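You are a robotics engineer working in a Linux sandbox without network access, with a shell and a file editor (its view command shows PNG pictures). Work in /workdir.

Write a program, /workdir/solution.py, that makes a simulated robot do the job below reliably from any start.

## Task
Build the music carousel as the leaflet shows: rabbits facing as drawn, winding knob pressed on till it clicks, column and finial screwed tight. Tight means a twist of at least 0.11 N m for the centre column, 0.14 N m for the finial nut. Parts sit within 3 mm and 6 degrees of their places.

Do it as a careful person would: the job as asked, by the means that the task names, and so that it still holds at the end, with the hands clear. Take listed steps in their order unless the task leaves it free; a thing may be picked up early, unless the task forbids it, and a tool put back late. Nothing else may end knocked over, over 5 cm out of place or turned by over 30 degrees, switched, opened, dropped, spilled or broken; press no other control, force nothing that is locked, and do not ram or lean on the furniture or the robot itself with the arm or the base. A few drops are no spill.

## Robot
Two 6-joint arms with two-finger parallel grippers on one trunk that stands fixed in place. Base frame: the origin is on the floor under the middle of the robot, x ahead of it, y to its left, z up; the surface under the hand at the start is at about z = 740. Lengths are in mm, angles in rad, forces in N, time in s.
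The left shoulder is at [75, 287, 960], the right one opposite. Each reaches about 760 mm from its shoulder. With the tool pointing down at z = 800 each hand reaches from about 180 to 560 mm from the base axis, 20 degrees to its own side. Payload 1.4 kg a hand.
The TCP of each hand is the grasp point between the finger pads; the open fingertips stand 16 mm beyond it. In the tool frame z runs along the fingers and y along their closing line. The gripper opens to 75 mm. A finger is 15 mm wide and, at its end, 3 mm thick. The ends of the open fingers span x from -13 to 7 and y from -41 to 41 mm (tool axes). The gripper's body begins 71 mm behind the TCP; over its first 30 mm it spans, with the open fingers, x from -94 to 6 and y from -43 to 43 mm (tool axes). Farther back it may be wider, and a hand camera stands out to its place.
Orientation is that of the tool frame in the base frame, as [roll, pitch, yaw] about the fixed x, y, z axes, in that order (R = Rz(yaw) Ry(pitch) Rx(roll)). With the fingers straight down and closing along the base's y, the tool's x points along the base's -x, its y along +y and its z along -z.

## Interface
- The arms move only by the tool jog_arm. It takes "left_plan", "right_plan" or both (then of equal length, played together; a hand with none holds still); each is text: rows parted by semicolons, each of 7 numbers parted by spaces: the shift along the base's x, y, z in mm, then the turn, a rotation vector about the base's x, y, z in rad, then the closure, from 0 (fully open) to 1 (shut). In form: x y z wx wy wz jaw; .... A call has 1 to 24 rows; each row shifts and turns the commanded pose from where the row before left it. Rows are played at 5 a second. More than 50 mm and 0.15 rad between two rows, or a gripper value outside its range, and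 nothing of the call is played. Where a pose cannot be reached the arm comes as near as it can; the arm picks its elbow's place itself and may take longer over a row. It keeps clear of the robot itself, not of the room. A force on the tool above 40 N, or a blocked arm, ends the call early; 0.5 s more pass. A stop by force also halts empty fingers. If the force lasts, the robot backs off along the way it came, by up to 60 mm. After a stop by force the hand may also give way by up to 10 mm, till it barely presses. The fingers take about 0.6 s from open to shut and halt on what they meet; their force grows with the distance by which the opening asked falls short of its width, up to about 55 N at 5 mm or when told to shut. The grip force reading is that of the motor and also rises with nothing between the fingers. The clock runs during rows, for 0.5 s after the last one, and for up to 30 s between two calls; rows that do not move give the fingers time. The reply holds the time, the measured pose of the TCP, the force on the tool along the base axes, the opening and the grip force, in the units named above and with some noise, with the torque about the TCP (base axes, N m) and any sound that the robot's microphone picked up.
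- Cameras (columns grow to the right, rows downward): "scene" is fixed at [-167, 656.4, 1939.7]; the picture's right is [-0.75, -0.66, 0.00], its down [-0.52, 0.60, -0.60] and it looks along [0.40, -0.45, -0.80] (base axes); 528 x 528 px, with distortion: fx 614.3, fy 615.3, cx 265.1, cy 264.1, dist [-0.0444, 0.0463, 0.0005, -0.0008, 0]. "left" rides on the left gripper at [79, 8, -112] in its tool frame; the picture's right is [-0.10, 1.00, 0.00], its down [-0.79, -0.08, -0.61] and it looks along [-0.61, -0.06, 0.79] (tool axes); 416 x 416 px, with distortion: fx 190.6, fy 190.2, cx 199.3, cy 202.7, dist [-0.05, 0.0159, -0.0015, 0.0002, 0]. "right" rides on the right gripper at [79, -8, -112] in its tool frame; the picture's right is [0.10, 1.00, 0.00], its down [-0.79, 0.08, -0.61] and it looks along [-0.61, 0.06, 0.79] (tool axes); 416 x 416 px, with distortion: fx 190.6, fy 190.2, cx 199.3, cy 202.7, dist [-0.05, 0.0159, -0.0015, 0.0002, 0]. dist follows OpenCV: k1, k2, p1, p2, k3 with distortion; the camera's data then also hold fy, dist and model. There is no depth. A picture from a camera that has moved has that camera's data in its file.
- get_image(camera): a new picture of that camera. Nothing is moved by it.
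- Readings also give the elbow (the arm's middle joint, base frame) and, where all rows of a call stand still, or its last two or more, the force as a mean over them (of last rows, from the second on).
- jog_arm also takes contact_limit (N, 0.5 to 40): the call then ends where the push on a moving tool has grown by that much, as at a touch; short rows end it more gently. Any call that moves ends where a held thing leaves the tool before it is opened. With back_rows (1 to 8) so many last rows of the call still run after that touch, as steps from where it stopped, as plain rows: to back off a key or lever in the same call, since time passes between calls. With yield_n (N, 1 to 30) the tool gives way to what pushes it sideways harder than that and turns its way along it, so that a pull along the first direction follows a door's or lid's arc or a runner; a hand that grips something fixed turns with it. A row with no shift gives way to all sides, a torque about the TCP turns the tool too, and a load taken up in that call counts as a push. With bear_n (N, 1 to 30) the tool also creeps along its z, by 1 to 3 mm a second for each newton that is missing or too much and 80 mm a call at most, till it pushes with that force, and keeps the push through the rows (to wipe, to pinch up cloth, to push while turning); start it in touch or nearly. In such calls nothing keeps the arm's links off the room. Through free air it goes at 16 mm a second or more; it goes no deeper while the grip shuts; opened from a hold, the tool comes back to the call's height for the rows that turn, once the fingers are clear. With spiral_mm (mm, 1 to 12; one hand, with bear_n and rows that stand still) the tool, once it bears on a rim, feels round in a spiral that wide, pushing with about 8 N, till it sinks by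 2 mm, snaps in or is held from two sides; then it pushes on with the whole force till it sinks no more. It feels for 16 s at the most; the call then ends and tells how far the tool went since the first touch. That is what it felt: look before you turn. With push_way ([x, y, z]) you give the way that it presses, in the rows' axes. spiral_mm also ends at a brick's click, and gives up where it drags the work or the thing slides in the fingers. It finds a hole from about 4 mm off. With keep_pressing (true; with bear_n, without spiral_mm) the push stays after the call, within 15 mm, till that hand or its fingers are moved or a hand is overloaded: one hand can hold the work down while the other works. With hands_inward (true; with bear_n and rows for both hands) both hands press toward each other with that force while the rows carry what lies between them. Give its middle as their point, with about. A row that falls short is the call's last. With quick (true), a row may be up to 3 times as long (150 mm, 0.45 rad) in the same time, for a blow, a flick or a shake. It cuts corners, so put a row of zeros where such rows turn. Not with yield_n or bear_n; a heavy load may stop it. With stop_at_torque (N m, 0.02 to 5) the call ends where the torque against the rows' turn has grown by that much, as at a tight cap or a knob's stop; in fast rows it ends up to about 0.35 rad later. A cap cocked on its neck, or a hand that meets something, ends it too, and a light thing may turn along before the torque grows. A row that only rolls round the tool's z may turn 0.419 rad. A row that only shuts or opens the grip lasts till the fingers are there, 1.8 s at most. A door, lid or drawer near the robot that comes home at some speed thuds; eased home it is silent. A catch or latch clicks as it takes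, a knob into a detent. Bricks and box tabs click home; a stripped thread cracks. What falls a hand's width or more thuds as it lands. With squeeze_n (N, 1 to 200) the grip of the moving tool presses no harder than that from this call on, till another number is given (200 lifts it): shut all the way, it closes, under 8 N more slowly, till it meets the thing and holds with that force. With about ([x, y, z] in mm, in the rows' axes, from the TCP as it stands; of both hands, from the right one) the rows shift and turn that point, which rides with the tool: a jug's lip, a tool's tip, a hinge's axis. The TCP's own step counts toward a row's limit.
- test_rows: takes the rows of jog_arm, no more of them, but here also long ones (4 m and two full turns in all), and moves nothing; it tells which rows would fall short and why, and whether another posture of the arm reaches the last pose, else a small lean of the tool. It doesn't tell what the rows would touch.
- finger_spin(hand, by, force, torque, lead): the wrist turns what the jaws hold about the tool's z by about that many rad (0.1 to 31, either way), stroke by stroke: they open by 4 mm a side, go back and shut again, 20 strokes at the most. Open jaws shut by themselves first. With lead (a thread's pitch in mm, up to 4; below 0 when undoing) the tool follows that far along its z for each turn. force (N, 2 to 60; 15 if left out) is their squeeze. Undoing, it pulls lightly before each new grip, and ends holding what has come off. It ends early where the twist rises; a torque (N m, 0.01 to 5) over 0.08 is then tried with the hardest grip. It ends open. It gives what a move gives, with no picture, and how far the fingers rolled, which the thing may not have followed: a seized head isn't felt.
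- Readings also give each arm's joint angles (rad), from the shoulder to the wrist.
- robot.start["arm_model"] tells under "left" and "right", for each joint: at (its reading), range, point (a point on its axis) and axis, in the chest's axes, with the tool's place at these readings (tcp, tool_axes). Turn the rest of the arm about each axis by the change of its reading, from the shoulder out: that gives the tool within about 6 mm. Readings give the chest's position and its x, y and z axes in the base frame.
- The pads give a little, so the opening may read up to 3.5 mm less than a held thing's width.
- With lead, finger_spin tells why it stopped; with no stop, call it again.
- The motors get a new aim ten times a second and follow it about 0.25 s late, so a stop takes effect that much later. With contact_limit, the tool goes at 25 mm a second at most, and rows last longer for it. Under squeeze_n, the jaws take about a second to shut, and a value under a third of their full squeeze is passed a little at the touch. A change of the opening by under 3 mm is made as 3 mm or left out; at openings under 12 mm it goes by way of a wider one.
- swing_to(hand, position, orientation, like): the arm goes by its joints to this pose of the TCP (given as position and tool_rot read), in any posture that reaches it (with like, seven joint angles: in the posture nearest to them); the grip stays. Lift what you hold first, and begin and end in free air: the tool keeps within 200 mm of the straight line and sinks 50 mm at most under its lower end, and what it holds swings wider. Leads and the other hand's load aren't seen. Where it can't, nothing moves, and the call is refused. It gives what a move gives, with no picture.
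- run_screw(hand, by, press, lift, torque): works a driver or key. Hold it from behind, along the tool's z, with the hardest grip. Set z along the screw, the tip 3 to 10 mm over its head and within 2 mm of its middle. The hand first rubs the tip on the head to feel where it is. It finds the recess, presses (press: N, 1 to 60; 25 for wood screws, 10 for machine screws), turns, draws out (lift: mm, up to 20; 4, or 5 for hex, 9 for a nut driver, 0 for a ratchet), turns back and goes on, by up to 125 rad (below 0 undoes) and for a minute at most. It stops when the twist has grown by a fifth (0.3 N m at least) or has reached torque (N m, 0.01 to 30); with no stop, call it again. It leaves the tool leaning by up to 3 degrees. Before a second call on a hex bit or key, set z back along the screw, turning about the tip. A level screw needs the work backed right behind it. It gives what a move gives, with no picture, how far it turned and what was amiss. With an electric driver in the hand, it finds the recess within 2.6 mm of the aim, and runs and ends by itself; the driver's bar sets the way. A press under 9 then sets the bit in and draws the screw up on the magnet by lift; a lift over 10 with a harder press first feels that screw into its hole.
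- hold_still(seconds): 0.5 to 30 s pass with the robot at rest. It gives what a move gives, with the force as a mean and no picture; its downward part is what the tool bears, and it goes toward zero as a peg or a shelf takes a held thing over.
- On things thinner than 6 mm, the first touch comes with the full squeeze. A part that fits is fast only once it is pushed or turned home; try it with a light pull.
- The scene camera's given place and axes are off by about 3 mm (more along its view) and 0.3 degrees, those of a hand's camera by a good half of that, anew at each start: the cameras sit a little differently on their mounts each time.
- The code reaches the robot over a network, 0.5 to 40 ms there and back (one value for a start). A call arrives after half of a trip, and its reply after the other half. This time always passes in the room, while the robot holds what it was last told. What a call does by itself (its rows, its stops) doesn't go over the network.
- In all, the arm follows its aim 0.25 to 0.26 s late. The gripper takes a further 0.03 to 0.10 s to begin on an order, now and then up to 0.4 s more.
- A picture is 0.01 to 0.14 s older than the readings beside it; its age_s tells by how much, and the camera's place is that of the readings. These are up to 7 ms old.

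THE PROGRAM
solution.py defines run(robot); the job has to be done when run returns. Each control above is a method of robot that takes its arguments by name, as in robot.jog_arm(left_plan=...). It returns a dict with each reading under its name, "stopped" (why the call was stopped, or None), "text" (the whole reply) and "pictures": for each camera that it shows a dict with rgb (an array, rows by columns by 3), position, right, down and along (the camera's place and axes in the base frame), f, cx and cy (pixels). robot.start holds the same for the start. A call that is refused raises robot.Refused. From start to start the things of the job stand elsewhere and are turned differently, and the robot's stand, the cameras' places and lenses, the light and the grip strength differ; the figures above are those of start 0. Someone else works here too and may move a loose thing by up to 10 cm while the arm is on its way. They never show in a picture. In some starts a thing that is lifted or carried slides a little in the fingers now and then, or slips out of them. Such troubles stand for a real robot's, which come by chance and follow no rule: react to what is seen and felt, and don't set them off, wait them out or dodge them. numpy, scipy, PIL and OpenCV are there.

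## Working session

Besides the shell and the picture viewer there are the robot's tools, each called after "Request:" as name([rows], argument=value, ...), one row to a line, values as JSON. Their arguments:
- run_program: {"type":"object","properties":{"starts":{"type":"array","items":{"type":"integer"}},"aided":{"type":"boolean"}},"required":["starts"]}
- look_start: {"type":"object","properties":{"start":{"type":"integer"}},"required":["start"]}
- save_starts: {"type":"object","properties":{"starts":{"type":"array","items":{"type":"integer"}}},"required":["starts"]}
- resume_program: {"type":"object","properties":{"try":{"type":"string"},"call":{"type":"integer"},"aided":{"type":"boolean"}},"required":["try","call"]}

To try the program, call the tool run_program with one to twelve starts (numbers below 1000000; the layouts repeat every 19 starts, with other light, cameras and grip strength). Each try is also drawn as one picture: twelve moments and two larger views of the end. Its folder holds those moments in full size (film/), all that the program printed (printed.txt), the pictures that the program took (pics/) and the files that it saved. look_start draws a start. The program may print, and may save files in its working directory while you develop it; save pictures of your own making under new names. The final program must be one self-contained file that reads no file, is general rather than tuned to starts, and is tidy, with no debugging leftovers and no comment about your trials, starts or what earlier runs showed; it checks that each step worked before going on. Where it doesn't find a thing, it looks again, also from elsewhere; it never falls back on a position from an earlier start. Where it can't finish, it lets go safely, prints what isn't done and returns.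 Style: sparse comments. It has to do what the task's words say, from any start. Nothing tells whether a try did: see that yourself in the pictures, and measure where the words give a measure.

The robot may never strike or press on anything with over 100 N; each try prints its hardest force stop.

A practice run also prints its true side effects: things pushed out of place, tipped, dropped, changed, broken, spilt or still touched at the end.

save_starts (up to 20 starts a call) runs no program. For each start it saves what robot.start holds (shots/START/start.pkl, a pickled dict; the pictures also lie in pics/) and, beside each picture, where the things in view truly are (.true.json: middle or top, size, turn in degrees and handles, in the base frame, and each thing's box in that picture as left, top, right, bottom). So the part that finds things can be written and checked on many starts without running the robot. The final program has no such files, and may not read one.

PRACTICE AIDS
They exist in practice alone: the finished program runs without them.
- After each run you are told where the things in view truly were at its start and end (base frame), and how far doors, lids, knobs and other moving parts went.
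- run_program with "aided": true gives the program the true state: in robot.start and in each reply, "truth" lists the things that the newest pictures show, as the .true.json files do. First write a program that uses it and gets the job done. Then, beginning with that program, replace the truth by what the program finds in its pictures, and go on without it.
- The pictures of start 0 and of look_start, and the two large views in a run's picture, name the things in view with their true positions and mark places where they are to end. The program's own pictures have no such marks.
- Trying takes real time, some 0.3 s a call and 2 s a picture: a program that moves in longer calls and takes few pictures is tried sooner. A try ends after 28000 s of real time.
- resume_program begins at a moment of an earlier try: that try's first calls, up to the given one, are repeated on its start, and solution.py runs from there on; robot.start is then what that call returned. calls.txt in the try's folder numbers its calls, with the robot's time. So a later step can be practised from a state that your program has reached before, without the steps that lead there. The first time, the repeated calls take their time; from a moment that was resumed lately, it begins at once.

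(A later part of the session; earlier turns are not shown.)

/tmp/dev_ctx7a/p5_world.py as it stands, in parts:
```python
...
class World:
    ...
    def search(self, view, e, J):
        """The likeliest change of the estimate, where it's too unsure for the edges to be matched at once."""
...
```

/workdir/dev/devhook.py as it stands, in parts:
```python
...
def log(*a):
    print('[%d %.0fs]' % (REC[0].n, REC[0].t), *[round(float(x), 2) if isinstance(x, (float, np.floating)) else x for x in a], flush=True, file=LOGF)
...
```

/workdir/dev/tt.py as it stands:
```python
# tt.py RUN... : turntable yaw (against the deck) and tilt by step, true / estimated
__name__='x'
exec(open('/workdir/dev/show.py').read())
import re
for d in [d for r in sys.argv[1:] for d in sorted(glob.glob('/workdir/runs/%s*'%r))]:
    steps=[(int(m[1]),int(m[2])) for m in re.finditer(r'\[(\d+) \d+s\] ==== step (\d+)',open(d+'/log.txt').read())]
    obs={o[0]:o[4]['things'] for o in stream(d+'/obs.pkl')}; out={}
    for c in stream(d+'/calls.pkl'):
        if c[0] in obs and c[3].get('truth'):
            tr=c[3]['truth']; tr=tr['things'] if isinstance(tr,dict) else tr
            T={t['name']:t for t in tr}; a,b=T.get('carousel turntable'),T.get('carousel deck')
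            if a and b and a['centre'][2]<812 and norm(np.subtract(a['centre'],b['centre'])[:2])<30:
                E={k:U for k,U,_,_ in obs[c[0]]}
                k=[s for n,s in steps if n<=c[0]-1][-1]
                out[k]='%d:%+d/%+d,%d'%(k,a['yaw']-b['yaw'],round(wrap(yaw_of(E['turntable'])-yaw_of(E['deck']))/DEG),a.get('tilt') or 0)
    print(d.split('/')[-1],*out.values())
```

Request:
run_program(starts=[30,33,35,36,37,38,42,53,46,43,41,45], aided=true)

```text
start 30: the program ran to its end; ended at 780 s after 485 calls; force stops 0; side effects: none; picture: runs/029_start30/film.png
truly, at the start (base frame, mm): music box case middle [529.0, 20.0, 785.0], turned -87.0 degrees; clockwork movement middle [377.0, 226.0, 773.0], turned -99.0 degrees; small gear middle [394.0, 300.0, 752.0], turned -99.0 degrees; large gear middle [411.0, 383.0, 752.0], turned -99.0 degrees; carousel deck middle [565.0, 364.0, 756.0], turned -99.0 degrees; carousel turntable middle [589.0, -236.0, 754.0], turned -93.0 degrees; little tree middle [502.0, 212.0, 769.0], turned -99.0 degrees; little tree middle [571.0, 202.0, 769.0], turned -99.0 degrees; wooden rabbit middle [471.0, -199.0, 768.0], turned -93.0 degrees; brass pole middle [406.0, -196.0, 779.0], turned -93.0 degrees; wooden rabbit middle [467.0, -264.0, 768.0], turned -93.0 degrees; brass pole middle [403.0, -251.0, 779.0], turned -93.0 degrees; wooden rabbit middle [464.0, -329.0, 768.0], turned -93.0 degrees; brass pole middle [400.0, -306.0, 779.0], turned -93.0 degrees; wooden rabbit middle [461.0, -394.0, 768.0], turned -93.0 degrees; brass pole middle [397.0, -361.0, 779.0], turned -93.0 degrees
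truly, at the end (base frame, mm): music box case middle [327.0, -14.0, 785.0], turned -82.0 degrees; carousel deck middle [326.0, -13.0, 789.0], turned -82.0 degrees; carousel turntable middle [329.0, -33.0, 809.0], turned -83.0 degrees; little tree middle [334.0, 62.0, 813.0], turned -113.0 degrees; little tree middle [373.0, 46.0, 813.0], turned -147.0 degrees; wooden rabbit middle [294.0, -37.0, 829.0], turned -83.0 degrees; brass pole middle [406.0, -196.0, 779.0], turned -93.0 degrees; wooden rabbit middle [483.0, -291.0, 753.0], turned -176.0 degrees; brass pole middle [403.0, -251.0, 779.0], turned -93.0 degrees; wooden rabbit middle [464.0, -333.0, 770.0], turned -93.0 degrees; brass pole middle [400.0, -306.0, 779.0], turned -93.0 degrees; wooden rabbit middle [461.0, -394.0, 768.0], turned -93.0 degrees; brass pole middle [397.0, -361.0, 779.0], turned -93.0 degrees; striped canopy middle [581.0, -381.0, 762.0], turned -93.0 degrees; winding knob middle [291.0, 40.0, 801.0], turned -177.0 degrees; centre column middle [330.0, -33.0, 867.0], turned -25.0 degrees
<run_path>.Trouble: there is no way to carry the rabbit

start 33: the program ran to its end; ended at 1400 s after 895 calls; force stops 0; side effects: none; picture: runs/029_start33/film.png
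truly, at the start (base frame, mm): music box case middle [556.0, 27.0, 785.0], turned -86.0 degrees; clockwork movement middle [394.0, 218.0, 773.0], turned -85.0 degrees; small gear middle [392.0, 293.0, 752.0], turned -85.0 degrees; large gear middle [390.0, 378.0, 752.0], turned -85.0 degrees; carousel deck middle [544.0, 397.0, 756.0], turned -85.0 degrees; carousel turntable middle [584.0, -223.0, 754.0], turned -91.0 degrees; little tree middle [518.0, 234.0, 769.0], turned -85.0 degrees; little tree middle [588.0, 240.0, 769.0], turned -85.0 degrees; wooden rabbit middle [465.0, -191.0, 768.0], turned -91.0 degrees; brass pole middle [400.0, -191.0, 779.0], turned -91.0 degrees; wooden rabbit middle [464.0, -256.0, 768.0], turned -91.0 degrees; brass pole middle [399.0, -246.0, 779.0], turned -91.0 degrees; wooden rabbit middle [463.0, -321.0, 768.0], turned -91.0 degrees; brass pole middle [398.0, -301.0, 779.0], turned -91.0 degrees; wooden rabbit middle [462.0, -386.0, 768.0], turned -91.0 degrees; brass pole middle [398.0, -356.0, 779.0], turned -91.0 degrees
truly, at the end (base frame, mm): music box case middle [354.0, 0.0, 785.0], turned -81.0 degrees; carousel deck middle [354.0, 0.0, 789.0], turned -81.0 degrees; carousel turntable middle [358.0, -21.0, 809.0], turned -81.0 degrees; little tree middle [361.0, 75.0, 813.0], turned -112.0 degrees; little tree middle [400.0, 60.0, 813.0], turned -110.0 degrees; brass pole middle [397.0, -49.0, 840.0], turned -70.0 degrees; brass pole middle [386.0, 19.0, 840.0], turned -70.0 degrees; wooden rabbit middle [393.0, -15.0, 829.0], turned 99.0 degrees; brass pole middle [318.0, 8.0, 840.0], turned -41.0 degrees; wooden rabbit middle [352.0, 15.0, 829.0], turned -171.0 degrees; brass pole middle [329.0, -60.0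, 840.0], turned -95.0 degrees; striped canopy middle [357.0, -20.0, 887.0], turned -85.0 degrees; winding knob middle [318.0, 53.0, 801.0], turned -141.0 degrees; centre column middle [357.0, -20.0, 867.0], turned -21.0 degrees; finial nut middle [357.0, -20.0, 918.0], turned -120.0 degrees; left carousel tray middle [488.0, 342.0, 747.0], turned -85.0 degrees

start 35: the program ran to its end; ended at 1138 s after 737 calls; force stops 0; side effects: none; picture: runs/029_start35/film.png
truly, at the start (base frame, mm): music box case middle [456.0, -311.0, 785.0], turned -102.0 degrees; clockwork movement middle [335.0, -123.0, 773.0], turned -90.0 degrees; small gear middle [340.0, -48.0, 752.0], turned -90.0 degrees; large gear middle [344.0, 37.0, 752.0], turned -90.0 degrees; carousel deck middle [499.0, 42.0, 756.0], turned -90.0 degrees; carousel turntable middle [544.0, -555.0, 754.0], turned -91.0 degrees; little tree middle [460.0, -118.0, 769.0], turned -90.0 degrees; little tree middle [530.0, -117.0, 769.0], turned -90.0 degrees; wooden rabbit middle [425.0, -523.0, 768.0], turned -91.0 degrees; brass pole middle [360.0, -523.0, 779.0], turned -91.0 degrees; wooden rabbit middle [424.0, -588.0, 768.0], turned -91.0 degrees; brass pole middle [359.0, -578.0, 779.0], turned -91.0 degrees; wooden rabbit middle [424.0, -653.0, 768.0], turned -91.0 degrees; brass pole middle [359.0, -633.0, 779.0], turned -91.0 degrees; wooden rabbit middle [423.0, -718.0, 768.0], turned -91.0 degrees; brass pole middle [358.0, -688.0, 779.0], turned -91.0 degrees
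truly, at the end (base frame, mm): music box case middle [456.0, -311.0, 785.0], turned -102.0 degrees; clockwork movement middle [441.0, -249.0, 776.0], turned -102.0 degrees; small gear middle [445.0, -280.0, 773.0], turned -103.0 degrees; large gear middle [452.0, -331.0, 773.0], turned -102.0 degrees; carousel deck middle [456.0, -311.0, 789.0], turned -102.0 degrees; carousel turntable middle [452.0, -331.0, 809.0], turned -102.0 degrees; little tree middle [490.0, -243.0, 813.0], turned -102.0 degrees; little tree middle [521.0, -272.0, 813.0], turned -101.0 degrees; striped canopy middle [452.0, -332.0, 887.0], turned -110.0 degrees; winding knob middle [441.0, -249.0, 801.0], turned -42.0 degrees; finial nut middle [452.0, -331.0, 918.0], turned -53.0 degrees; daisy t-shirt middle [532.0, 287.0, 784.0], its own corners (two of the hem, then the upper outer ends) [[540.0, 193.0, 743.0], [514.0, 297.0, 742.0], [661.0, 206.0, 752.0], [473.0, 218.0, 741.0]], the middle of its top edge [564.0, 397.0, 745.0], 12% lying open

start 36: the program ran to its end; ended at 1478 s after 956 calls; force stops 0; side effects: none; picture: runs/029_start36/film.png
truly, at the start (base frame, mm): music box case middle [546.0, 37.0, 785.0], turned -97.0 degrees; clockwork movement middle [371.0, 242.0, 773.0], turned -96.0 degrees; small gear middle [385.0, 316.0, 752.0], turned -96.0 degrees; large gear middle [399.0, 400.0, 752.0], turned -96.0 degrees; carousel deck middle [554.0, 388.0, 756.0], turned -96.0 degrees; carousel turntable middle [591.0, -206.0, 754.0], turned -89.0 degrees; little tree middle [496.0, 233.0, 769.0], turned -96.0 degrees; little tree middle [566.0, 225.0, 769.0], turned -96.0 degrees; wooden rabbit middle [470.0, -178.0, 768.0], turned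 -89.0 degrees; brass pole middle [406.0, -179.0, 779.0], turned -89.0 degrees; wooden rabbit middle [472.0, -243.0, 768.0], turned -89.0 degrees; brass pole middle [407.0, -234.0, 779.0], turned -89.0 degrees; wooden rabbit middle [473.0, -308.0, 768.0], turned -89.0 degrees; brass pole middle [408.0, -289.0, 779.0], turned -89.0 degrees; wooden rabbit middle [474.0, -373.0, 768.0], turned -89.0 degrees; brass pole middle [409.0, -344.0, 779.0], turned -89.0 degrees
truly, at the end (base frame, mm): music box case middle [365.0, -13.0, 785.0], turned -85.0 degrees; carousel deck middle [365.0, -12.0, 789.0], turned -85.0 degrees; carousel turntable middle [367.0, -32.0, 809.0], turned -87.0 degrees; little tree middle [377.0, 63.0, 813.0], turned -115.0 degrees; little tree middle [416.0, 44.0, 813.0], turned -112.0 degrees; brass pole middle [399.0, 5.0, 840.0], turned -76.0 degrees; brass pole middle [330.0, 1.0, 840.0], turned -41.0 degrees; brass pole middle [334.0, -69.0, 840.0], turned 8.0 degrees; striped canopy middle [366.0, -33.0, 887.0], turned -90.0 degrees; winding knob middle [332.0, 43.0, 801.0], turned -176.0 degrees; centre column middle [367.0, -33.0, 867.0], turned -27.0 degrees; finial nut middle [367.0, -33.0, 918.0], turned 26.0 degrees; right carousel tray middle [517.0, -292.0, 748.0], turned -89.0 degrees

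start 37: the program ran to its end; ended at 995 s after 584 calls; force stops 0; side effects: none; picture: runs/029_start37/film.png
truly, at the start (base frame, mm): music box case middle [530.0, 14.0, 785.0], turned -90.0 degrees; clockwork movement middle [377.0, 243.0, 773.0], turned -96.0 degrees; small gear middle [390.0, 317.0, 752.0], turned -96.0 degrees; large gear middle [404.0, 401.0, 752.0], turned -96.0 degrees; carousel deck middle [559.0, 389.0, 756.0], turned -96.0 degrees; carousel turntable middle [589.0, -213.0, 754.0], turned -89.0 degrees; little tree middle [502.0, 234.0, 769.0], turned -96.0 degrees; little tree middle [571.0, 227.0, 769.0], turned -96.0 degrees; wooden rabbit middle [469.0, -186.0, 768.0], turned -89.0 degrees; brass pole middle [404.0, -187.0, 779.0], turned -89.0 degrees; wooden rabbit middle [470.0, -251.0, 768.0], turned -89.0 degrees; brass pole middle [405.0, -242.0, 779.0], turned -89.0 degrees; wooden rabbit middle [472.0, -316.0, 768.0], turned -89.0 degrees; brass pole middle [406.0, -297.0, 779.0], turned -89.0 degrees; wooden rabbit middle [473.0, -381.0, 768.0], turned -89.0 degrees; brass pole middle [407.0, -352.0, 779.0], turned -89.0 degrees
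truly, at the end (base frame, mm): music box case middle [344.0, -5.0, 785.0], turned -84.0 degrees; carousel deck middle [345.0, -5.0, 789.0], turned -84.0 degrees; carousel turntable middle [346.0, -25.0, 809.0], turned -87.0 degrees; little tree middle [355.0, 70.0, 813.0], turned -115.0 degrees; little tree middle [394.0, 52.0, 813.0], turned -114.0 degrees; wooden rabbit middle [310.0, -27.0, 829.0], turned -87.0 degrees; brass pole middle [383.0, -58.0, 840.0], turned -72.0 degrees; wooden rabbit middle [348.0, -61.0, 829.0], turned 3.0 degrees; wooden rabbit middle [382.0, -23.0, 829.0], turned 94.0 degrees; brass pole middle [329.0, 52.0, 802.0], turned 0.0 degrees; wooden rabbit middle [344.0, 11.0, 829.0], turned -176.0 degrees; brass pole middle [407.0, -352.0, 779.0], turned -89.0 degrees; striped canopy middle [592.0, -358.0, 762.0], turned -89.0 degrees; winding knob middle [311.0, 49.0, 801.0], turned -175.0 degrees; centre column middle [346.0, -25.0, 867.0], turned -24.0 degrees; finial nut middle [504.0, -430.0, 758.0], turned -89.0 degrees
<run_path>.Trouble: there is no way to carry the pole

start 38: the program ran to its end; ended at 1460 s after 839 calls; force stops 0; side effects: mc pole2 is still touched; picture: runs/029_start38/film.png
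truly, at the start (base frame, mm): music box case middle [549.0, 12.0, 785.0], turned -64.0 degrees; clockwork movement middle [373.0, 220.0, 773.0], turned -82.0 degrees; small gear middle [368.0, 295.0, 752.0], turned -82.0 degrees; large gear middle [361.0, 380.0, 752.0], turned -82.0 degrees; carousel deck middle [514.0, 406.0, 756.0], turned -82.0 degrees; carousel turntable middle [595.0, -226.0, 754.0], turned -91.0 degrees; little tree middle [496.0, 242.0, 769.0], turned -82.0 degrees; little tree middle [565.0, 251.0, 769.0], turned -82.0 degrees; wooden rabbit middle [476.0, -194.0, 768.0], turned -91.0 degrees; brass pole middle [411.0, -193.0, 779.0], turned -91.0 degrees; wooden rabbit middle [475.0, -259.0, 768.0], turned -91.0 degrees; brass pole middle [410.0, -248.0, 779.0], turned -91.0 degrees; wooden rabbit middle [474.0, -324.0, 768.0], turned -91.0 degrees; brass pole middle [409.0, -303.0, 779.0], turned -91.0 degrees; wooden rabbit middle [473.0, -389.0, 768.0], turned -91.0 degrees; brass pole middle [409.0, -358.0, 779.0], turned -91.0 degrees
truly, at the end (base frame, mm): music box case middle [357.0, -1.0, 785.0], turned -60.0 degrees; carousel deck middle [358.0, -1.0, 789.0], turned -60.0 degrees; carousel turntable middle [367.0, -19.0, 809.0], turned -58.0 degrees; little tree middle [337.0, 72.0, 813.0], turned -120.0 degrees; little tree middle [379.0, 71.0, 813.0], turned -118.0 degrees; wooden rabbit middle [337.0, -37.0, 829.0], turned -58.0 degrees; brass pole middle [415.0, -30.0, 840.0], turned -70.0 degrees; wooden rabbit middle [386.0, -50.0, 829.0], turned 32.0 degrees; brass pole middle [378.0, 29.0, 840.0], turned -43.0 degrees; wooden rabbit middle [398.0, -1.0, 829.0], turned 122.0 degrees; wooden rabbit middle [349.0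, 12.0, 829.0], turned -148.0 degrees; brass pole middle [409.0, -359.0, 779.0], turned -91.0 degrees; striped canopy middle [594.0, -371.0, 762.0], turned -91.0 degrees; winding knob middle [303.0, 35.0, 801.0], turned -149.0 degrees; centre column middle [367.0, -19.0, 867.0], turned -30.0 degrees; finial nut middle [503.0, -440.0, 758.0], turned -91.0 degrees
<run_path>.Trouble: the pole can't be found

start 42: the program ran to its end; ended at 1129 s after 709 calls; force stops 0; side effects: none; picture: runs/029_start42/film.png
truly, at the start (base frame, mm): music box case middle [552.0, 11.0, 785.0], turned -93.0 degrees; clockwork movement middle [384.0, 208.0, 773.0], turned -97.0 degrees; small gear middle [397.0, 281.0, 752.0], turned -97.0 degrees; large gear middle [413.0, 365.0, 752.0], turned -97.0 degrees; carousel deck middle [567.0, 352.0, 756.0], turned -97.0 degrees; carousel turntable middle [587.0, -229.0, 754.0], turned -88.0 degrees; little tree middle [508.0, 198.0, 769.0], turned -97.0 degrees; little tree middle [578.0, 189.0, 769.0], turned -97.0 degrees; wooden rabbit middle [466.0, -204.0, 768.0], turned -88.0 degrees; brass pole middle [401.0, -207.0, 779.0], turned -88.0 degrees; wooden rabbit middle [468.0, -269.0, 768.0], turned -88.0 degrees; brass pole middle [403.0, -262.0, 779.0], turned -88.0 degrees; wooden rabbit middle [471.0, -334.0, 768.0], turned -88.0 degrees; brass pole middle [405.0, -317.0, 779.0], turned -88.0 degrees; wooden rabbit middle [474.0, -399.0, 768.0], turned -88.0 degrees; brass pole middle [408.0, -372.0, 779.0], turned -88.0 degrees
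truly, at the end (base frame, mm): music box case middle [346.0, 0.0, 785.0], turned -88.0 degrees; carousel deck middle [346.0, 0.0, 789.0], turned -87.0 degrees; carousel turntable middle [347.0, -19.0, 809.0], turned -83.0 degrees; little tree middle [361.0, 75.0, 813.0], turned -119.0 degrees; little tree middle [399.0, 55.0, 813.0], turned -117.0 degrees; wooden rabbit middle [316.0, -23.0, 829.0], turned -83.0 degrees; brass pole middle [385.0, -50.0, 840.0], turned -72.0 degrees; wooden rabbit middle [351.0, -55.0, 829.0], turned 8.0 degrees; brass pole middle [377.0, 19.0, 840.0], turned -72.0 degrees; wooden rabbit middle [383.0, -15.0, 829.0], turned 97.0 degrees; wooden rabbit middle [343.0, 17.0, 829.0], turned -172.0 degrees; brass pole middle [195.0, -89.0, 744.0], turned -72.0 degrees; striped canopy middle [593.0, -374.0, 762.0], turned -88.0 degrees; centre column middle [347.0, -20.0, 867.0], turned -27.0 degrees; finial nut middle [506.0, -448.0, 758.0], turned -88.0 degrees; right carousel tray middle [515.0, -317.0, 748.0], turned -88.0 degrees
<run_path>.Trouble: the right arm was stopped: out of reach

start 53: the program ran to its end; ended at 1447 s after 865 calls; force stops 0; side effects: none; picture: runs/029_start53/film.png
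truly, at the start (base frame, mm): music box case middle [528.0, 46.0, 785.0], turned -96.0 degrees; clockwork movement middle [384.0, 240.0, 773.0], turned -93.0 degrees; small gear middle [393.0, 315.0, 752.0], turned -93.0 degrees; large gear middle [403.0, 400.0, 752.0], turned -93.0 degrees; carousel deck middle [558.0, 396.0, 756.0], turned -93.0 degrees; carousel turntable middle [590.0, -230.0, 754.0], turned -90.0 degrees; little tree middle [509.0, 238.0, 769.0], turned -93.0 degrees; little tree middle [579.0, 234.0, 769.0], turned -93.0 degrees; wooden rabbit middle [470.0, -200.0, 768.0], turned -90.0 degrees; brass pole middle [405.0, -200.0, 779.0], turned -90.0 degrees; wooden rabbit middle [470.0, -265.0, 768.0], turned -90.0 degrees; brass pole middle [405.0, -255.0, 779.0], turned -90.0 degrees; wooden rabbit middle [470.0, -330.0, 768.0], turned -90.0 degrees; brass pole middle [405.0, -310.0, 779.0], turned -90.0 degrees; wooden rabbit middle [470.0, -395.0, 768.0], turned -90.0 degrees; brass pole middle [405.0, -365.0, 779.0], turned -90.0 degrees
truly, at the end (base frame, mm): music box case middle [346.0, -15.0, 785.0], turned -90.0 degrees; carousel deck middle [346.0, -15.0, 789.0], turned -90.0 degrees; carousel turntable middle [346.0, -35.0, 809.0], turned -91.0 degrees; little tree middle [364.0, 59.0, 813.0], turned -120.0 degrees; little tree middle [401.0, 37.0, 813.0], turned -121.0 degrees; wooden rabbit middle [310.0, -34.0, 829.0], turned -91.0 degrees; brass pole middle [380.0, -70.0, 840.0], turned 169.0 degrees; wooden rabbit middle [382.0, -36.0, 829.0], turned 88.0 degrees; wooden rabbit middle [347.0, 1.0, 829.0], turned 179.0 degrees; striped canopy middle [346.0, -35.0, 887.0], turned -91.0 degrees; winding knob middle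 [318.0, 43.0, 801.0], turned -179.0 degrees; centre column middle [346.0, -35.0, 867.0], turned -29.0 degrees; finial nut middle [346.0, -35.0, 918.0], turned -74.0 degrees; right carousel tray middle [515.0, -315.0, 748.0], turned -90.0 degrees

start 46: the program ran to its end; ended at 1186 s after 784 calls; force stops 0; side effects: none; picture: runs/029_start46/film.png
truly, at the start (base frame, mm): music box case middle [448.0, -321.0, 785.0], turned -74.0 degrees; clockwork movement middle [343.0, -99.0, 773.0], turned -89.0 degrees; small gear middle [346.0, -24.0, 752.0], turned -89.0 degrees; large gear middle [349.0, 62.0, 752.0], turned -89.0 degrees; carousel deck middle [504.0, 70.0, 756.0], turned -89.0 degrees; carousel turntable middle [533.0, -554.0, 754.0], turned -88.0 degrees; little tree middle [467.0, -91.0, 769.0], turned -89.0 degrees; little tree middle [537.0, -89.0, 769.0], turned -89.0 degrees; wooden rabbit middle [412.0, -528.0, 768.0], turned -88.0 degrees; brass pole middle [347.0, -530.0, 779.0], turned -88.0 degrees; wooden rabbit middle [414.0, -593.0, 768.0], turned -88.0 degrees; brass pole middle [349.0, -585.0, 779.0], turned -88.0 degrees; wooden rabbit middle [416.0, -658.0, 768.0], turned -88.0 degrees; brass pole middle [350.0, -640.0, 779.0], turned -88.0 degrees; wooden rabbit middle [418.0, -722.0, 768.0], turned -88.0 degrees; brass pole middle [352.0, -695.0, 779.0], turned -88.0 degrees
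truly, at the end (base frame, mm): music box case middle [448.0, -322.0, 785.0], turned -74.0 degrees; clockwork movement middle [406.0, -273.0, 776.0], turned -74.0 degrees; small gear middle [424.0, -299.0, 773.0], turned -75.0 degrees; large gear middle [453.0, -341.0, 773.0], turned -75.0 degrees; carousel deck middle [448.0, -322.0, 789.0], turned -75.0 degrees; carousel turntable middle [454.0, -341.0, 809.0], turned -75.0 degrees; little tree middle [446.0, -246.0, 813.0], turned -105.0 degrees; little tree middle [488.0, -257.0, 813.0], turned -105.0 degrees; wooden rabbit middle [419.0, -349.0, 829.0], turned -75.0 degrees; wooden rabbit middle [462.0, -376.0, 829.0], turned 15.0 degrees; brass pole middle [429.0, -383.0, 840.0], turned -59.0 degrees; striped canopy middle [453.0, -341.0, 887.0], turned -79.0 degrees; winding knob middle [406.0, -273.0, 801.0], turned 135.0 degrees; finial nut middle [453.0, -341.0, 918.0], turned -53.0 degrees; daisy t-shirt middle [532.0, 287.0, 784.0], its own corners (two of the hem, then the upper outer ends) [[540.0, 193.0, 743.0], [514.0, 297.0, 742.0], [661.0, 206.0, 752.0], [473.0, 218.0, 741.0]], the middle of its top edge [564.0, 397.0, 745.0], 12% lying open

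start 43: the program ran to its end; ended at 1253 s after 808 calls; force stops 0; side effects: none; picture: runs/029_start43/film.png
truly, at the start (base frame, mm): music box case middle [560.0, 14.0, 785.0], turned -103.0 degrees; clockwork movement middle [387.0, 236.0, 773.0], turned -93.0 degrees; small gear middle [397.0, 311.0, 752.0], turned -93.0 degrees; large gear middle [407.0, 395.0, 752.0], turned -93.0 degrees; carousel deck middle [562.0, 391.0, 756.0], turned -93.0 degrees; carousel turntable middle [582.0, -225.0, 754.0], turned -89.0 degrees; little tree middle [582.0, 229.0, 769.0], turned -93.0 degrees; wooden rabbit middle [462.0, -196.0, 768.0], turned -89.0 degrees; brass pole middle [397.0, -197.0, 779.0], turned -89.0 degrees; wooden rabbit middle [463.0, -261.0, 768.0], turned -89.0 degrees; brass pole middle [397.0, -252.0, 779.0], turned -89.0 degrees; wooden rabbit middle [463.0, -326.0, 768.0], turned -89.0 degrees; brass pole middle [398.0, -307.0, 779.0], turned -89.0 degrees; wooden rabbit middle [464.0, -391.0, 768.0], turned -89.0 degrees; brass pole middle [399.0, -362.0, 779.0], turned -89.0 degrees; striped canopy middle [584.0, -370.0, 762.0], turned -89.0 degrees
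truly, at the end (base frame, mm): music box case middle [374.0, -20.0, 785.0], turned -93.0 degrees; carousel deck middle [374.0, -20.0, 789.0], turned -92.0 degrees; carousel turntable middle [373.0, -40.0, 809.0], turned -92.0 degrees; little tree middle [395.0, 53.0, 813.0], turned -123.0 degrees; little tree middle [431.0, 30.0, 813.0], turned -123.0 degrees; wooden rabbit middle [337.0, -38.0, 829.0], turned -92.0 degrees; brass pole middle [406.0, -76.0, 840.0], turned -73.0 degrees; wooden rabbit middle [371.0, -75.0, 829.0], turned -2.0 degrees; brass pole middle [409.0, -6.0, 840.0], turned -47.0 degrees; wooden rabbit middle [409.0, -42.0, 829.0], turned 88.0 degrees; brass pole middle [340.0, -4.0, 840.0], turned -50.0 degrees; wooden rabbit middle [374.0, -4.0, 829.0], turned 178.0 degrees; brass pole middle [337.0, -73.0, 840.0], turned -48.0 degrees; striped canopy middle [373.0, -39.0, 887.0], turned -97.0 degrees; winding knob middle [349.0, 39.0, 801.0], turned -153.0 degrees; centre column middle [373.0, -40.0, 867.0], turned -33.0 degrees

start 41: the program ran to its end; ended at 685 s after 485 calls; force stops 0; side effects: mc knob is still touched; picture: runs/029_start41/film.png
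truly, at the start (base frame, mm): music box case middle [525.0, 40.0, 785.0], turned -94.0 degrees; clockwork movement middle [381.0, 210.0, 773.0], turned -83.0 degrees; small gear middle [377.0, 285.0, 752.0], turned -83.0 degrees; large gear middle [372.0, 370.0, 752.0], turned -83.0 degrees; carousel deck middle [525.0, 393.0, 756.0], turned -83.0 degrees; carousel turntable middle [590.0, -230.0, 754.0], turned -90.0 degrees; little tree middle [505.0, 230.0, 769.0], turned -83.0 degrees; little tree middle [574.0, 238.0, 769.0], turned -83.0 degrees; wooden rabbit middle [470.0, -200.0, 768.0], turned -90.0 degrees; brass pole middle [405.0, -200.0, 779.0], turned -90.0 degrees; wooden rabbit middle [470.0, -265.0, 768.0], turned -90.0 degrees; brass pole middle [405.0, -255.0, 779.0], turned -90.0 degrees; wooden rabbit middle [470.0, -330.0, 768.0], turned -90.0 degrees; brass pole middle [405.0, -310.0, 779.0], turned -90.0 degrees; wooden rabbit middle [470.0, -395.0, 768.0], turned -90.0 degrees; brass pole middle [405.0, -365.0, 779.0], turned -90.0 degrees
truly, at the end (base frame, mm): music box case middle [341.0, -16.0, 785.0], turned -88.0 degrees; carousel deck middle [341.0, -16.0, 789.0], turned -87.0 degrees; carousel turntable middle [590.0, -230.0, 754.0], turned -90.0 degrees; little tree middle [356.0, 58.0, 813.0], turned -117.0 degrees; little tree middle [393.0, 38.0, 813.0], turned -117.0 degrees; wooden rabbit middle [470.0, -200.0, 768.0], turned -90.0 degrees; brass pole middle [405.0, -200.0, 779.0], turned -90.0 degrees; wooden rabbit middle [470.0, -265.0, 768.0], turned -90.0 degrees; brass pole middle [405.0, -255.0, 779.0], turned -90.0 degrees; wooden rabbit middle [470.0, -330.0, 768.0], turned -90.0 degrees; brass pole middle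 [405.0, -310.0, 779.0], turned -90.0 degrees; wooden rabbit middle [470.0, -395.0, 768.0], turned -90.0 degrees; brass pole middle [405.0, -365.0, 779.0], turned -90.0 degrees; striped canopy middle [590.0, -375.0, 762.0], turned -90.0 degrees; winding knob middle [311.0, 39.0, 820.0], turned 108.0 degrees; centre column middle [405.0, -437.0, 793.0], turned -90.0 degrees
<run_path>.Trouble: the left arm was stopped: out of reach

start 45: the program ran to its end; ended at 2496 s after 1606 calls; force stops 0; side effects: none; picture: runs/029_start45/film.png
truly, at the start (base frame, mm): music box case middle [552.0, 14.0, 785.0], turned -80.0 degrees; clockwork movement middle [402.0, 236.0, 773.0], turned -92.0 degrees; small gear middle [409.0, 311.0, 752.0], turned -92.0 degrees; large gear middle [417.0, 395.0, 752.0], turned -92.0 degrees; carousel deck middle [572.0, 395.0, 756.0], turned -92.0 degrees; carousel turntable middle [587.0, -221.0, 754.0], turned -88.0 degrees; little tree middle [527.0, 236.0, 769.0], turned -92.0 degrees; little tree middle [597.0, 234.0, 769.0], turned -92.0 degrees; wooden rabbit middle [466.0, -196.0, 768.0], turned -88.0 degrees; brass pole middle [401.0, -199.0, 779.0], turned -88.0 degrees; wooden rabbit middle [468.0, -261.0, 768.0], turned -88.0 degrees; brass pole middle [403.0, -254.0, 779.0], turned -88.0 degrees; wooden rabbit middle [471.0, -326.0, 768.0], turned -88.0 degrees; brass pole middle [405.0, -309.0, 779.0], turned -88.0 degrees; wooden rabbit middle [474.0, -391.0, 768.0], turned -88.0 degrees; brass pole middle [407.0, -364.0, 779.0], turned -88.0 degrees
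truly, at the end (base frame, mm): music box case middle [359.0, 3.0, 785.0], turned -75.0 degrees; carousel deck middle [359.0, 3.0, 789.0], turned -75.0 degrees; carousel turntable middle [364.0, -16.0, 809.0], turned -77.0 degrees; little tree middle [357.0, 79.0, 813.0], turned -133.0 degrees; little tree middle [399.0, 67.0, 813.0], turned -134.0 degrees; brass pole middle [405.0, -43.0, 840.0], turned 24.0 degrees; brass pole middle [390.0, 25.0, 840.0], turned -67.0 degrees; brass pole middle [322.0, 10.0, 840.0], turned -35.0 degrees; brass pole middle [337.0, -57.0, 840.0], turned -90.0 degrees; striped canopy middle [365.0, -16.0, 887.0], turned -78.0 degrees; winding knob middle [318.0, 53.0, 801.0], turned -167.0 degrees; finial nut middle [364.0, -16.0, 918.0], turned -8.0 degrees; right carousel tray middle [518.0, -306.0, 748.0], turned -89.0 degrees
```

```bash
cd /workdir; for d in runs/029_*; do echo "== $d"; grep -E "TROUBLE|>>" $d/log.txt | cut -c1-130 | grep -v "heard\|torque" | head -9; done
```

```text
== runs/029_start30
[445 668s] >> jog_arm stopped in row 10 (right hand): the held thing left the tool; the commanded pose is now the measured one ['h
[445 668s] TROUBLE the rabbit has slipped out
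[455 690s] TROUBLE there is no way to carry the rabbit
[464 718s] TROUBLE there is no way to carry the rabbit
[473 746s] TROUBLE there is no way to carry the rabbit
[482 774s] TROUBLE there is no way to carry the rabbit
== runs/029_start33
[112 167s] >> jog_arm stopped in row 3 (left hand): the held thing left the tool; the commanded pose is now the measured one ['sto
[112 167s] TROUBLE the deck has slipped out
[132 204s] >> jog_arm stopped in row 5 (left hand): the held thing left the tool; the commanded pose is now the measured one ['sto
[132 204s] TROUBLE the deck has slipped out
== runs/029_start35
== runs/029_start36
[468 740s] >> jog_arm stopped in row 8 (right hand): the held thing left the tool; the commanded pose is now the measured one ['he
[468 740s] TROUBLE the pole has slipped out
[689 1040s] TROUBLE the pole doesn't go in
== runs/029_start37
[538 816s] TROUBLE the pole has left its seat
[548 841s] TROUBLE there is no way to carry the pole
[559 885s] TROUBLE there is no way to carry the pole
[570 930s] TROUBLE there is no way to carry the pole
[581 975s] TROUBLE there is no way to carry the pole
== runs/029_start38
[563 854s] TROUBLE the pole has left its seat
[632 1009s] TROUBLE the pole can't be found
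[700 1160s] TROUBLE the pole can't be found
[768 1309s] TROUBLE the pole can't be found
[836 1460s] TROUBLE the pole can't be found
== runs/029_start41
[186 261s] TROUBLE the knob isn't where it was
[225 322s] TROUBLE the knob isn't where it was
[345 484s] TROUBLE the knob doesn't go in
[440 611s] >> jog_arm None ["left hand out of reach, approached as far as the arm can: row 1 (row 1: the arm would meet the robot'
[440 611s] TROUBLE the left arm was stopped: out of reach
[482 684s] >> jog_arm None ["left hand out of reach, approached as far as the arm can: row 1 (row 1: the arm would meet the robot'
[482 684s] TROUBLE the left arm was stopped: out of reach
== runs/029_start42
[652 987s] TROUBLE the pole has left its seat
[663 1017s] >> jog_arm None ["right hand out of reach, approached as far as the arm can: row 12 (row 12: the arm would meet the ro
[663 1017s] TROUBLE the right arm was stopped: out of reach
[676 1051s] >> jog_arm None ["right hand out of reach, approached as far as the arm can: row 12 (row 12: the arm would meet the ro
[676 1051s] TROUBLE the right arm was stopped: out of reach
[689 1085s] >> jog_arm None ["right hand out of reach, approached as far as the arm can: row 12 (row 12: the arm would meet the ro
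[689 1085s] TROUBLE the right arm was stopped: out of reach
[706 1129s] >> jog_arm None ["right hand out of reach, approached as far as the arm can: row 12 (row 12: the arm would meet the ro
[706 1129s] TROUBLE the right arm was stopped: out of reach
== runs/029_start43
[12 29s] TROUBLE the case isn't where it was
== runs/029_start45
[460 715s] TROUBLE the rabbit doesn't go in
[579 857s] TROUBLE the rabbit doesn't go in
[706 1060s] >> jog_arm stopped in row 7 (right hand): the held thing left the tool; the commanded pose is now the measured one ['s
[706 1060s] TROUBLE the pole has slipped out
[848 1284s] TROUBLE the pole has left its seat
[1165 1797s] >> jog_arm stopped in row 4 (right hand): the held thing left the tool; the commanded pose is now the measured one ['
[1165 1797s] TROUBLE the finial has slipped out
[1289 1977s] TROUBLE the finial doesn't go in
[1418 2169s] TROUBLE the finial doesn't go in
== runs/029_start46
== runs/029_start53
[462 751s] TROUBLE the pole has left its seat
[491 814s] TROUBLE the pole isn't where it was
[503 846s] TROUBLE the pole isn't where it was
[522 894s] TROUBLE the pole isn't between the fingers
```

```bash
cd /workdir && python dev/tt.py 029; cat > dev/ins.py <<'EOF'
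# ins.py RUN : insertion attempts by step
import sys,glob,re
for d in sorted(glob.glob('/workdir/runs/%s*'%sys.argv[1])):
    out=[]
    for l in open(d+'/log.txt'):
        m=re.search(r'==== step (\d+) \w+ (.*) real',l)
        if m: out.append([m[2].split()[-1][:3],0,0,0])
        elif '] entered' in l: out[-1][1]+=1
        elif '] jiggled' in l: out[-1][2]+=1
        elif 'TROUBLE' in l: out[-1][3]+=1
    print(d.split('_')[-1].ljust(8),*['%s%d%s%s'%(k,n,'j'*min(j,1),'!'*t) for k,n,j,t in out[1:]])
EOF
python dev/ins.py 029; python dev/ins.py 025
```

```text
029_start30 8:-1/-1,0 9:-1/-1,0 10:-1/-1,0 11:-1/-1,0
029_start33 8:+1/+0,0 9:+1/+0,0 10:+1/+1,0 11:+1/+1,0 12:+11/+11,0 13:+13/+12,0 14:+2/+2,0 15:+2/+1,0 16:+3/+3,0 17:+0/+0,0 18:+0/+0,0 19:+0/+0,0
029_start35 8:+0/+0,0 9:+0/+0,0 10:-1/-1,0 11:-2/-2,0 12:-1/-1,0 13:-1/-1,0 14:-2/-2,0 15:-2/-2,0 16:-1/-1,0 17:+0/+0,0 18:+0/+0,0 19:+0/+0,0
029_start36 8:+0/+1,0 9:+0/+0,0 10:+1/+1,0 11:+1/+1,0 12:+1/+1,0 13:-1/-1,0 14:+0/+0,0 15:+0/+0,0 16:+0/+0,0 17:-2/-2,0 18:-2/-2,0 19:-2/-2,0
029_start37 8:+0/+0,0 9:+0/+0,0 10:+2/+3,0 11:+2/+2,0 12:+2/+2,0 13:+2/+2,0 14:+1/+1,0 15:-1/-1,0 16:-3/-3,0
029_start38 8:+0/+1,0 9:+0/+0,0 10:+0/+1,0 11:+3/+2,0 12:+3/+3,0 13:+3/+3,0 14:+2/+2,0 15:+2/+2,0 16:+2/+2,0
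029_start41
029_start42 8:+0/+0,0 9:+0/+0,0 10:+1/+1,0 11:+0/+0,0 12:+1/+1,0 13:-1/-1,0 14:+0/-1,0 15:-1/-1,0 16:-1/-1,0 17:+4/+4,0
029_start43 8:+0/+0,0 9:-1/+0,0 10:+0/+0,0 11:+0/+0,0 12:+0/+0,0 13:-1/+0,0 14:-4/-3,0 15:-2/-2,0 16:+0/+0,0 17:+0/+0,0 18:+0/+0,0 19:+0/+0,0
029_start45 8:+1/+0,0 9:+1/+0,0 10:+1/+1,0 11:-29/-30,0 12:-30/-31,0 13:-30/-31,0 14:-6/-7,0 15:-2/-3,0 16:-1/-2,0 17:-2/-3,0 18:-2/-3,0 19:-2/-2,0
029_start46 8:+1/+0,0 9:+1/+0,0 10:+0/-1,0 11:+0/+0,0 12:+1/+0,0 13:+3/+2,0 14:+2/+2,0 15:+2/+1,0 16:+2/+1,0 17:+0/+0,0 18:+0/+0,0 19:+0/+0,0
029_start53 8:+0/+0,0 9:+0/+0,0 10:+2/+2,0 11:+2/+1,0 12:+1/+1,0 13:+0/+0,0 14:-3/-3,0 15:-3/-3,0 16:-1/-1,0 17:-1/-2,0 18:-1/-1,0 19:-1/-1,0
start30  mov1 gea1 gea1 dec1 tre1 tre4j kno1 tur1 col1 rab1 rab0!!!!!
start33  mov1 gea1 gea1 dec1!! tre1 tre1 kno1 tur1 col1 rab1j rab1 rab6j rab1 pol1 pol1 pol1 pol1 can1 fin1j
start35  mov1 gea1 gea1 dec1 tre1 tre1 kno1 tur1 col1 rab1 rab1 rab1 rab2 pol1 pol1 pol1 pol1 can1 fin1j
start36  mov1 gea1 gea1 dec1 tre1 tre1j kno1 tur1 col1 rab1j rab1 rab1j rab1j pol1! pol1 pol1 pol11j! can1 fin1
start37  mov1 gea1 gea1 dec1 tre1 tre1 kno1 tur1 col1 rab1 rab1 rab1 rab1 pol1 pol1 pol1!!!!!
start38  mov1 gea1 gea1 dec1 tre1 tre1j kno1 tur1 col1 rab1 rab1j rab1 rab1 pol1 pol1 pol1!!!!!
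start41  mov1 gea1 gea1 dec1 tre1 tre1 kno14j!!!!!
start42  mov1 gea1 gea1 dec1 tre1 tre1 kno1 tur1 col1 rab1j rab1 rab1 rab1 pol1 pol1 pol1 pol6j!!!!!
start43  mov1 gea1 gea1 dec1 tre1 tre1 kno1 tur1 col1 rab1 rab1 rab1 rab1 pol1 pol1 pol2j pol1 can1 fin1
start45  mov1 gea1 gea1 dec1 tre1 tre1 kno1 tur1 col1 rab1 rab17j!! rab1 rab2j pol15j!! pol1 pol1 pol1 can1 fin19j!!!
start46  mov1 gea1 gea1 dec1 tre1 tre1 kno1 tur1 col1 rab1 rab1 rab2j rab2 pol1 pol1 pol1 pol1 can2 fin1
start53  mov1 gea1 gea1 dec1 tre1 tre1 kno1 tur1 col1 rab1 rab2j rab1 rab1j pol3!!!! pol1 pol1 pol1 can1 fin1jTraceback (most recent call last):
  File "/workdir/dev/ins.py", line 7, in <module>
    if m: out.append([m[2].split()[-1][:3],0,0,0])
                      ~~~~~~~~~~~~^^^^
IndexError: list index out of range
```

```bash
cd /workdir && cat dev/sl.py; for s in 30 33 36 37 38 41 42 45 53; do echo "== $s"; python dev/sl.py 029_start$s 2>&1 | cut -c1-150 | head -14; done
```

```text
# sl.py RUN... : true in-hand movement of held parts, and things that jumped
__name__='x'
exec(open('/workdir/dev/show.py').read())
for d in sorted(sum((glob.glob('/workdir/runs/%s*'%r) for r in sys.argv[1:]),[])):
    obs={o[0]:o for o in list(stream(d+'/obs.pkl'))[::(-1 if '024' in d else 1)]}; first={}; last=None; print('==',d.split('/')[-1])
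    for c in stream(d+'/calls.pkl'):
        if c[0] not in obs or not c[3].get('truth') or obs[c[0]][1]=='scene': continue
        tr=c[3]['truth']; tr=tr['things'] if isinstance(tr,dict) else tr
        st=obs[c[0]][4]; a=st['arms'][obs[c[0]][1]]
        if a['held'] is None: first={}; continue
        offs={}
        for i,(k,T,s,sh) in enumerate(st['things']):
            m=apply(T,SHAPES[k].ball[0]); C=[t for t in tr if k.split()[-1] in t['name'] and (k.split()[0] in t['name'])]
            if C:
                t=min(C,key=lambda t:norm(m-t['centre']))
                if norm(m-t['centre'])<25: offs[i]=(np.array(t['centre'])-m,t,sh*s,T)
        h=a['held']; others=[v for i,v in offs.items() if i!=h and v[2]>15]
        if h in offs and others:
            e=(offs[h][0]-np.median([v[0] for v in others],0))@a['tool'][:3,:3]; t=offs[h][1]
            rec=np.r_[e,(t.get('tilt') or 0)-lean(offs[h][3])/DEG]
            ref=first.setdefault(h,rec)
            if (norm(rec[:3]-ref[:3])>2.6 or abs(rec[3])>4 or norm(rec[:3])>4.5) and (last is None or last[0]!=h or norm(rec-last[1])>2):
                print(c[0],st['things'][h][0],'true-est in tool',e.round(1),'tilt',t.get('tilt'),'est %.0f'%(lean(offs[h][3])/DEG),'seen %.2f'%st['things'][h][2]); last=(h,rec)
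== 30
== 029_start30
45 movement true-est in tool [ 1.5 -2.6  0.6] tilt 1 est 1 seen 0.68
129 deck true-est in tool [ 1.3 -3.5  2.3] tilt 1 est 1 seen 0.90
187 tree true-est in tool [-0.8 -0.4  0.7] tilt 12 est 2 seen 0.41
195 tree true-est in tool [-0.6 -0.4  0.4] tilt 13 est 1 seen 0.55
200 tree true-est in tool [-0.7 -0.4  0.6] tilt 10 est 1 seen 0.53
205 tree true-est in tool [-1.1 -0.6 -0.6] tilt 8 est 1 seen 0.53
214 tree true-est in tool [ 0.  -0.3 -1.7] tilt 7 est 2 seen 0.79
== 33
== 029_start33
456 rabbit true-est in tool [-1.2  0.   2.7] tilt 4 est 4 seen 0.40
468 rabbit true-est in tool [-3.1  0.3  2.5] tilt 5 est 4 seen 0.57
610 pole true-est in tool [0.1 0.  0.1] tilt 0 est 0 seen 0.89
638 pole true-est in tool [ 0.5 -0.1 -0.5] tilt 1 est 0 seen 0.14
642 pole true-est in tool [-0.1 -0.3 -0.5] tilt 0 est 1 seen 0.11
== 36
== 029_start36
37 movement true-est in tool [ 2.5 -2.4  0.3] tilt 1 est 1 seen 0.64
104 deck true-est in tool [ 1.6 -3.4  3.7] tilt 1 est 1 seen 0.92
132 tree true-est in tool [ 4.5 -1.8 -1.9] tilt 0 est 0 seen 0.75
138 tree true-est in tool [ 1.7 -2.1 -1.4] tilt 1 est 0 seen 0.72
224 turntable true-est in tool [ 0.5 -0.7  0.6] tilt 1 est 1 seen 0.62
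354 rabbit true-est in tool [ 0.5 -0.5 -0.4] tilt 4 est 4 seen 0.78
517 pole true-est in tool [0.8 0.2 0.2] tilt 1 est 0 seen 0.93
551 pole true-est in tool [1.1 0.3 0.2] tilt 1 est 1 seen 0.27
573 pole true-est in tool [-6.1  1.9 -1. ] tilt 0 est 0 seen 0.88
575 pole true-est in tool [ 2.1 -1.4  6.9] tilt 1 est 7 seen 0.72
578 pole true-est in tool [ 2.7 -0.4  7. ] tilt 6 est 1 seen 0.74
586 pole true-est in tool [ 3.3 -1.   6.2] tilt 5 est 2 seen 0.68
598 pole true-est in tool [ 4.6 -1.3  5.5] tilt 5 est 4 seen 0.73
== 37
== 029_start37
39 movement true-est in tool [ 2.  -2.4  0.1] tilt 1 est 1 seen 0.68
496 pole true-est in tool [-1.  -1.1  0.6] tilt 2 est 1 seen 0.75
522 pole true-est in tool [ 4.4  0.7 -0.2] tilt 0 est 9 seen 0.55
526 pole true-est in tool [ 5.   0.8 -0.4] tilt 9 est 1 seen 0.44
== 38
== 029_start38
39 movement true-est in tool [ 1.5 -3.   0. ] tilt 1 est 1 seen 0.65
118 deck true-est in tool [ 2.6 -2.4  2.8] tilt 1 est 1 seen 0.89
373 rabbit true-est in tool [-0.6  0.8 -2.8] tilt 5 est 5 seen 0.78
436 rabbit true-est in tool [-1.7 -0.4 -1. ] tilt 4 est 4 seen 0.82
460 rabbit true-est in tool [-1.6  0.1  0.1] tilt 5 est 5 seen 0.61
493 pole true-est in tool [ 1.  -0.9 -0.5] tilt 1 est 0 seen 0.91
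527 pole true-est in tool [ 0.1 -1.7  1.2] tilt 1 est 1 seen 0.62
547 pole true-est in tool [ 5.1 -0.1 -5.3] tilt 1 est 14 seen 0.87
551 pole true-est in tool [ 5.4  0.3 -6.9] tilt 14 est 1 seen 0.51
557 pole true-est in tool [ 5.6 -0.1 -8.6] tilt 15 est 0 seen 0.46
== 41
== 029_start41
38 movement true-est in tool [ 3.  -2.9  0.3] tilt 1 est 0 seen 0.76
81 small gear true-est in tool [ 0.6 -2.2  1.1] tilt 0 est 0 seen 0.60
113 deck true-est in tool [ 0.5 -3.3  3.6] tilt 0 est 0 seen 0.91
178 tree true-est in tool [-0.9 -0.9  1.2] tilt 1 est 0 seen 0.75
250 knob true-est in tool [-1.8  0.4  0.7] tilt 85 est 0 seen 0.62
288 knob true-est in tool [-0.9 -0.3 -0.8] tilt 84 est 0 seen 0.47
300 knob true-est in tool [-1.4  0.6 -0.5] tilt 83 est 2 seen 0.49
303 knob true-est in tool [-0.6  0.1 -0.8] tilt 84 est 0 seen 0.51
307 knob true-est in tool [-0.4  0.2 -0.8] tilt 83 est 2 seen 0.53
311 knob true-est in tool [-0.6  0.4 -0.9] tilt 85 est 0 seen 0.50
321 knob true-est in tool [-0.2 -0.  -1.7] tilt 84 est 2 seen 0.52
325 knob true-est in tool [-0.2  1.  -1.4] tilt 86 est 0 seen 0.53
390 knob true-est in tool [-1.9  0.7  1.5] tilt 86 est 1 seen 0.62
== 42
== 029_start42
141 tree true-est in tool [-0.9 -0.5  1.5] tilt 0 est 0 seen 0.55
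547 pole true-est in tool [ 4.3 -0.2  7.3] tilt 0 est 7 seen 0.71
551 pole true-est in tool [5.1 0.1 6.7] tilt 6 est 1 seen 0.74
562 pole true-est in tool [ 6.8 -0.2  6.1] tilt 6 est 2 seen 0.66
571 pole true-est in tool [7.4 0.7 5.7] tilt 5 est 4 seen 0.72
583 pole true-est in tool [9.1 0.2 5.4] tilt 7 est 5 seen 0.66
594 pole true-est in tool [3.2 0.9 3.7] tilt 4 est 4 seen 0.14
610 pole true-est in tool [ 5.6 -0.2  3.3] tilt 3 est 4 seen 0.01
623 pole true-est in tool [ 2.6 -1.7 -4.1] tilt 3 est 4 seen 0.67
627 pole true-est in tool [ 4.2 -1.3 -3.5] tilt 1 est 4 seen 0.68
== 45
== 029_start45
369 rabbit true-est in tool [1.8 1.1 3.6] tilt 5 est 5 seen 0.28
380 rabbit true-est in tool [2.7 0.4 5.3] tilt 7 est 6 seen 0.28
404 rabbit true-est in tool [3.5 0.2 5.1] tilt 6 est 4 seen 0.36
438 rabbit true-est in tool [3.4 0.3 5.3] tilt 8 est 3 seen 0.36
501 rabbit true-est in tool [1.6 0.8 5.4] tilt 4 est 1 seen 0.46
522 rabbit true-est in tool [ 1.  -0.1  5.3] tilt 2 est 1 seen 0.43
526 rabbit true-est in tool [0.5 0.3 6.2] tilt 3 est 0 seen 0.39
662 rabbit true-est in tool [-0.5  0.3  3.6] tilt 6 est 5 seen 0.52
677 rabbit true-est in tool [-0.4  0.   1.6] tilt 7 est 7 seen 0.49
757 pole true-est in tool [0.4 0.1 1.7] tilt 90 est 86 seen 0.98
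774 pole true-est in tool [ 0.6 -0.1  0.1] tilt 6 est 1 seen 1.00
791 pole true-est in tool [ 3.2  0.3 -0.9] tilt 7 est 2 seen 0.91
817 pole true-est in tool [ 4.8 -0.3 -1.9] tilt 7 est 1 seen 0.61
== 53
== 029_start53
60 large gear true-est in tool [-0.9 -0.7  0.9] tilt 1 est 0 seen 0.58
107 deck true-est in tool [-2.1 -0.1  4. ] tilt 1 est 1 seen 0.92
219 turntable true-est in tool [-0.7  0.2 -0.8] tilt 1 est 1 seen 0.65
338 rabbit true-est in tool [ 0.9 -0.3 -0.8] tilt 4 est 4 seen 0.79
418 rabbit true-est in tool [ 0.5 -0.3  1.4] tilt 5 est 5 seen 0.31
447 pole true-est in tool [4.4 0.1 1.4] tilt 0 est 10 seen 0.86
451 pole true-est in tool [ 4.2 -0.4  0.8] tilt 10 est 1 seen 0.72
547 pole true-est in tool [ 2.6 -0.9 -0.6] tilt 101 est 82 seen 0.94
550 pole true-est in tool [ 1.  -0.4 -0.3] tilt 177 est 0 seen 1.00
573 pole true-est in tool [-3.7 -0.1 -0.2] tilt 180 est 1 seen 0.91
575 pole true-est in tool [-0.8 -0.1  0.3] tilt 179 est 1 seen 0.90
```

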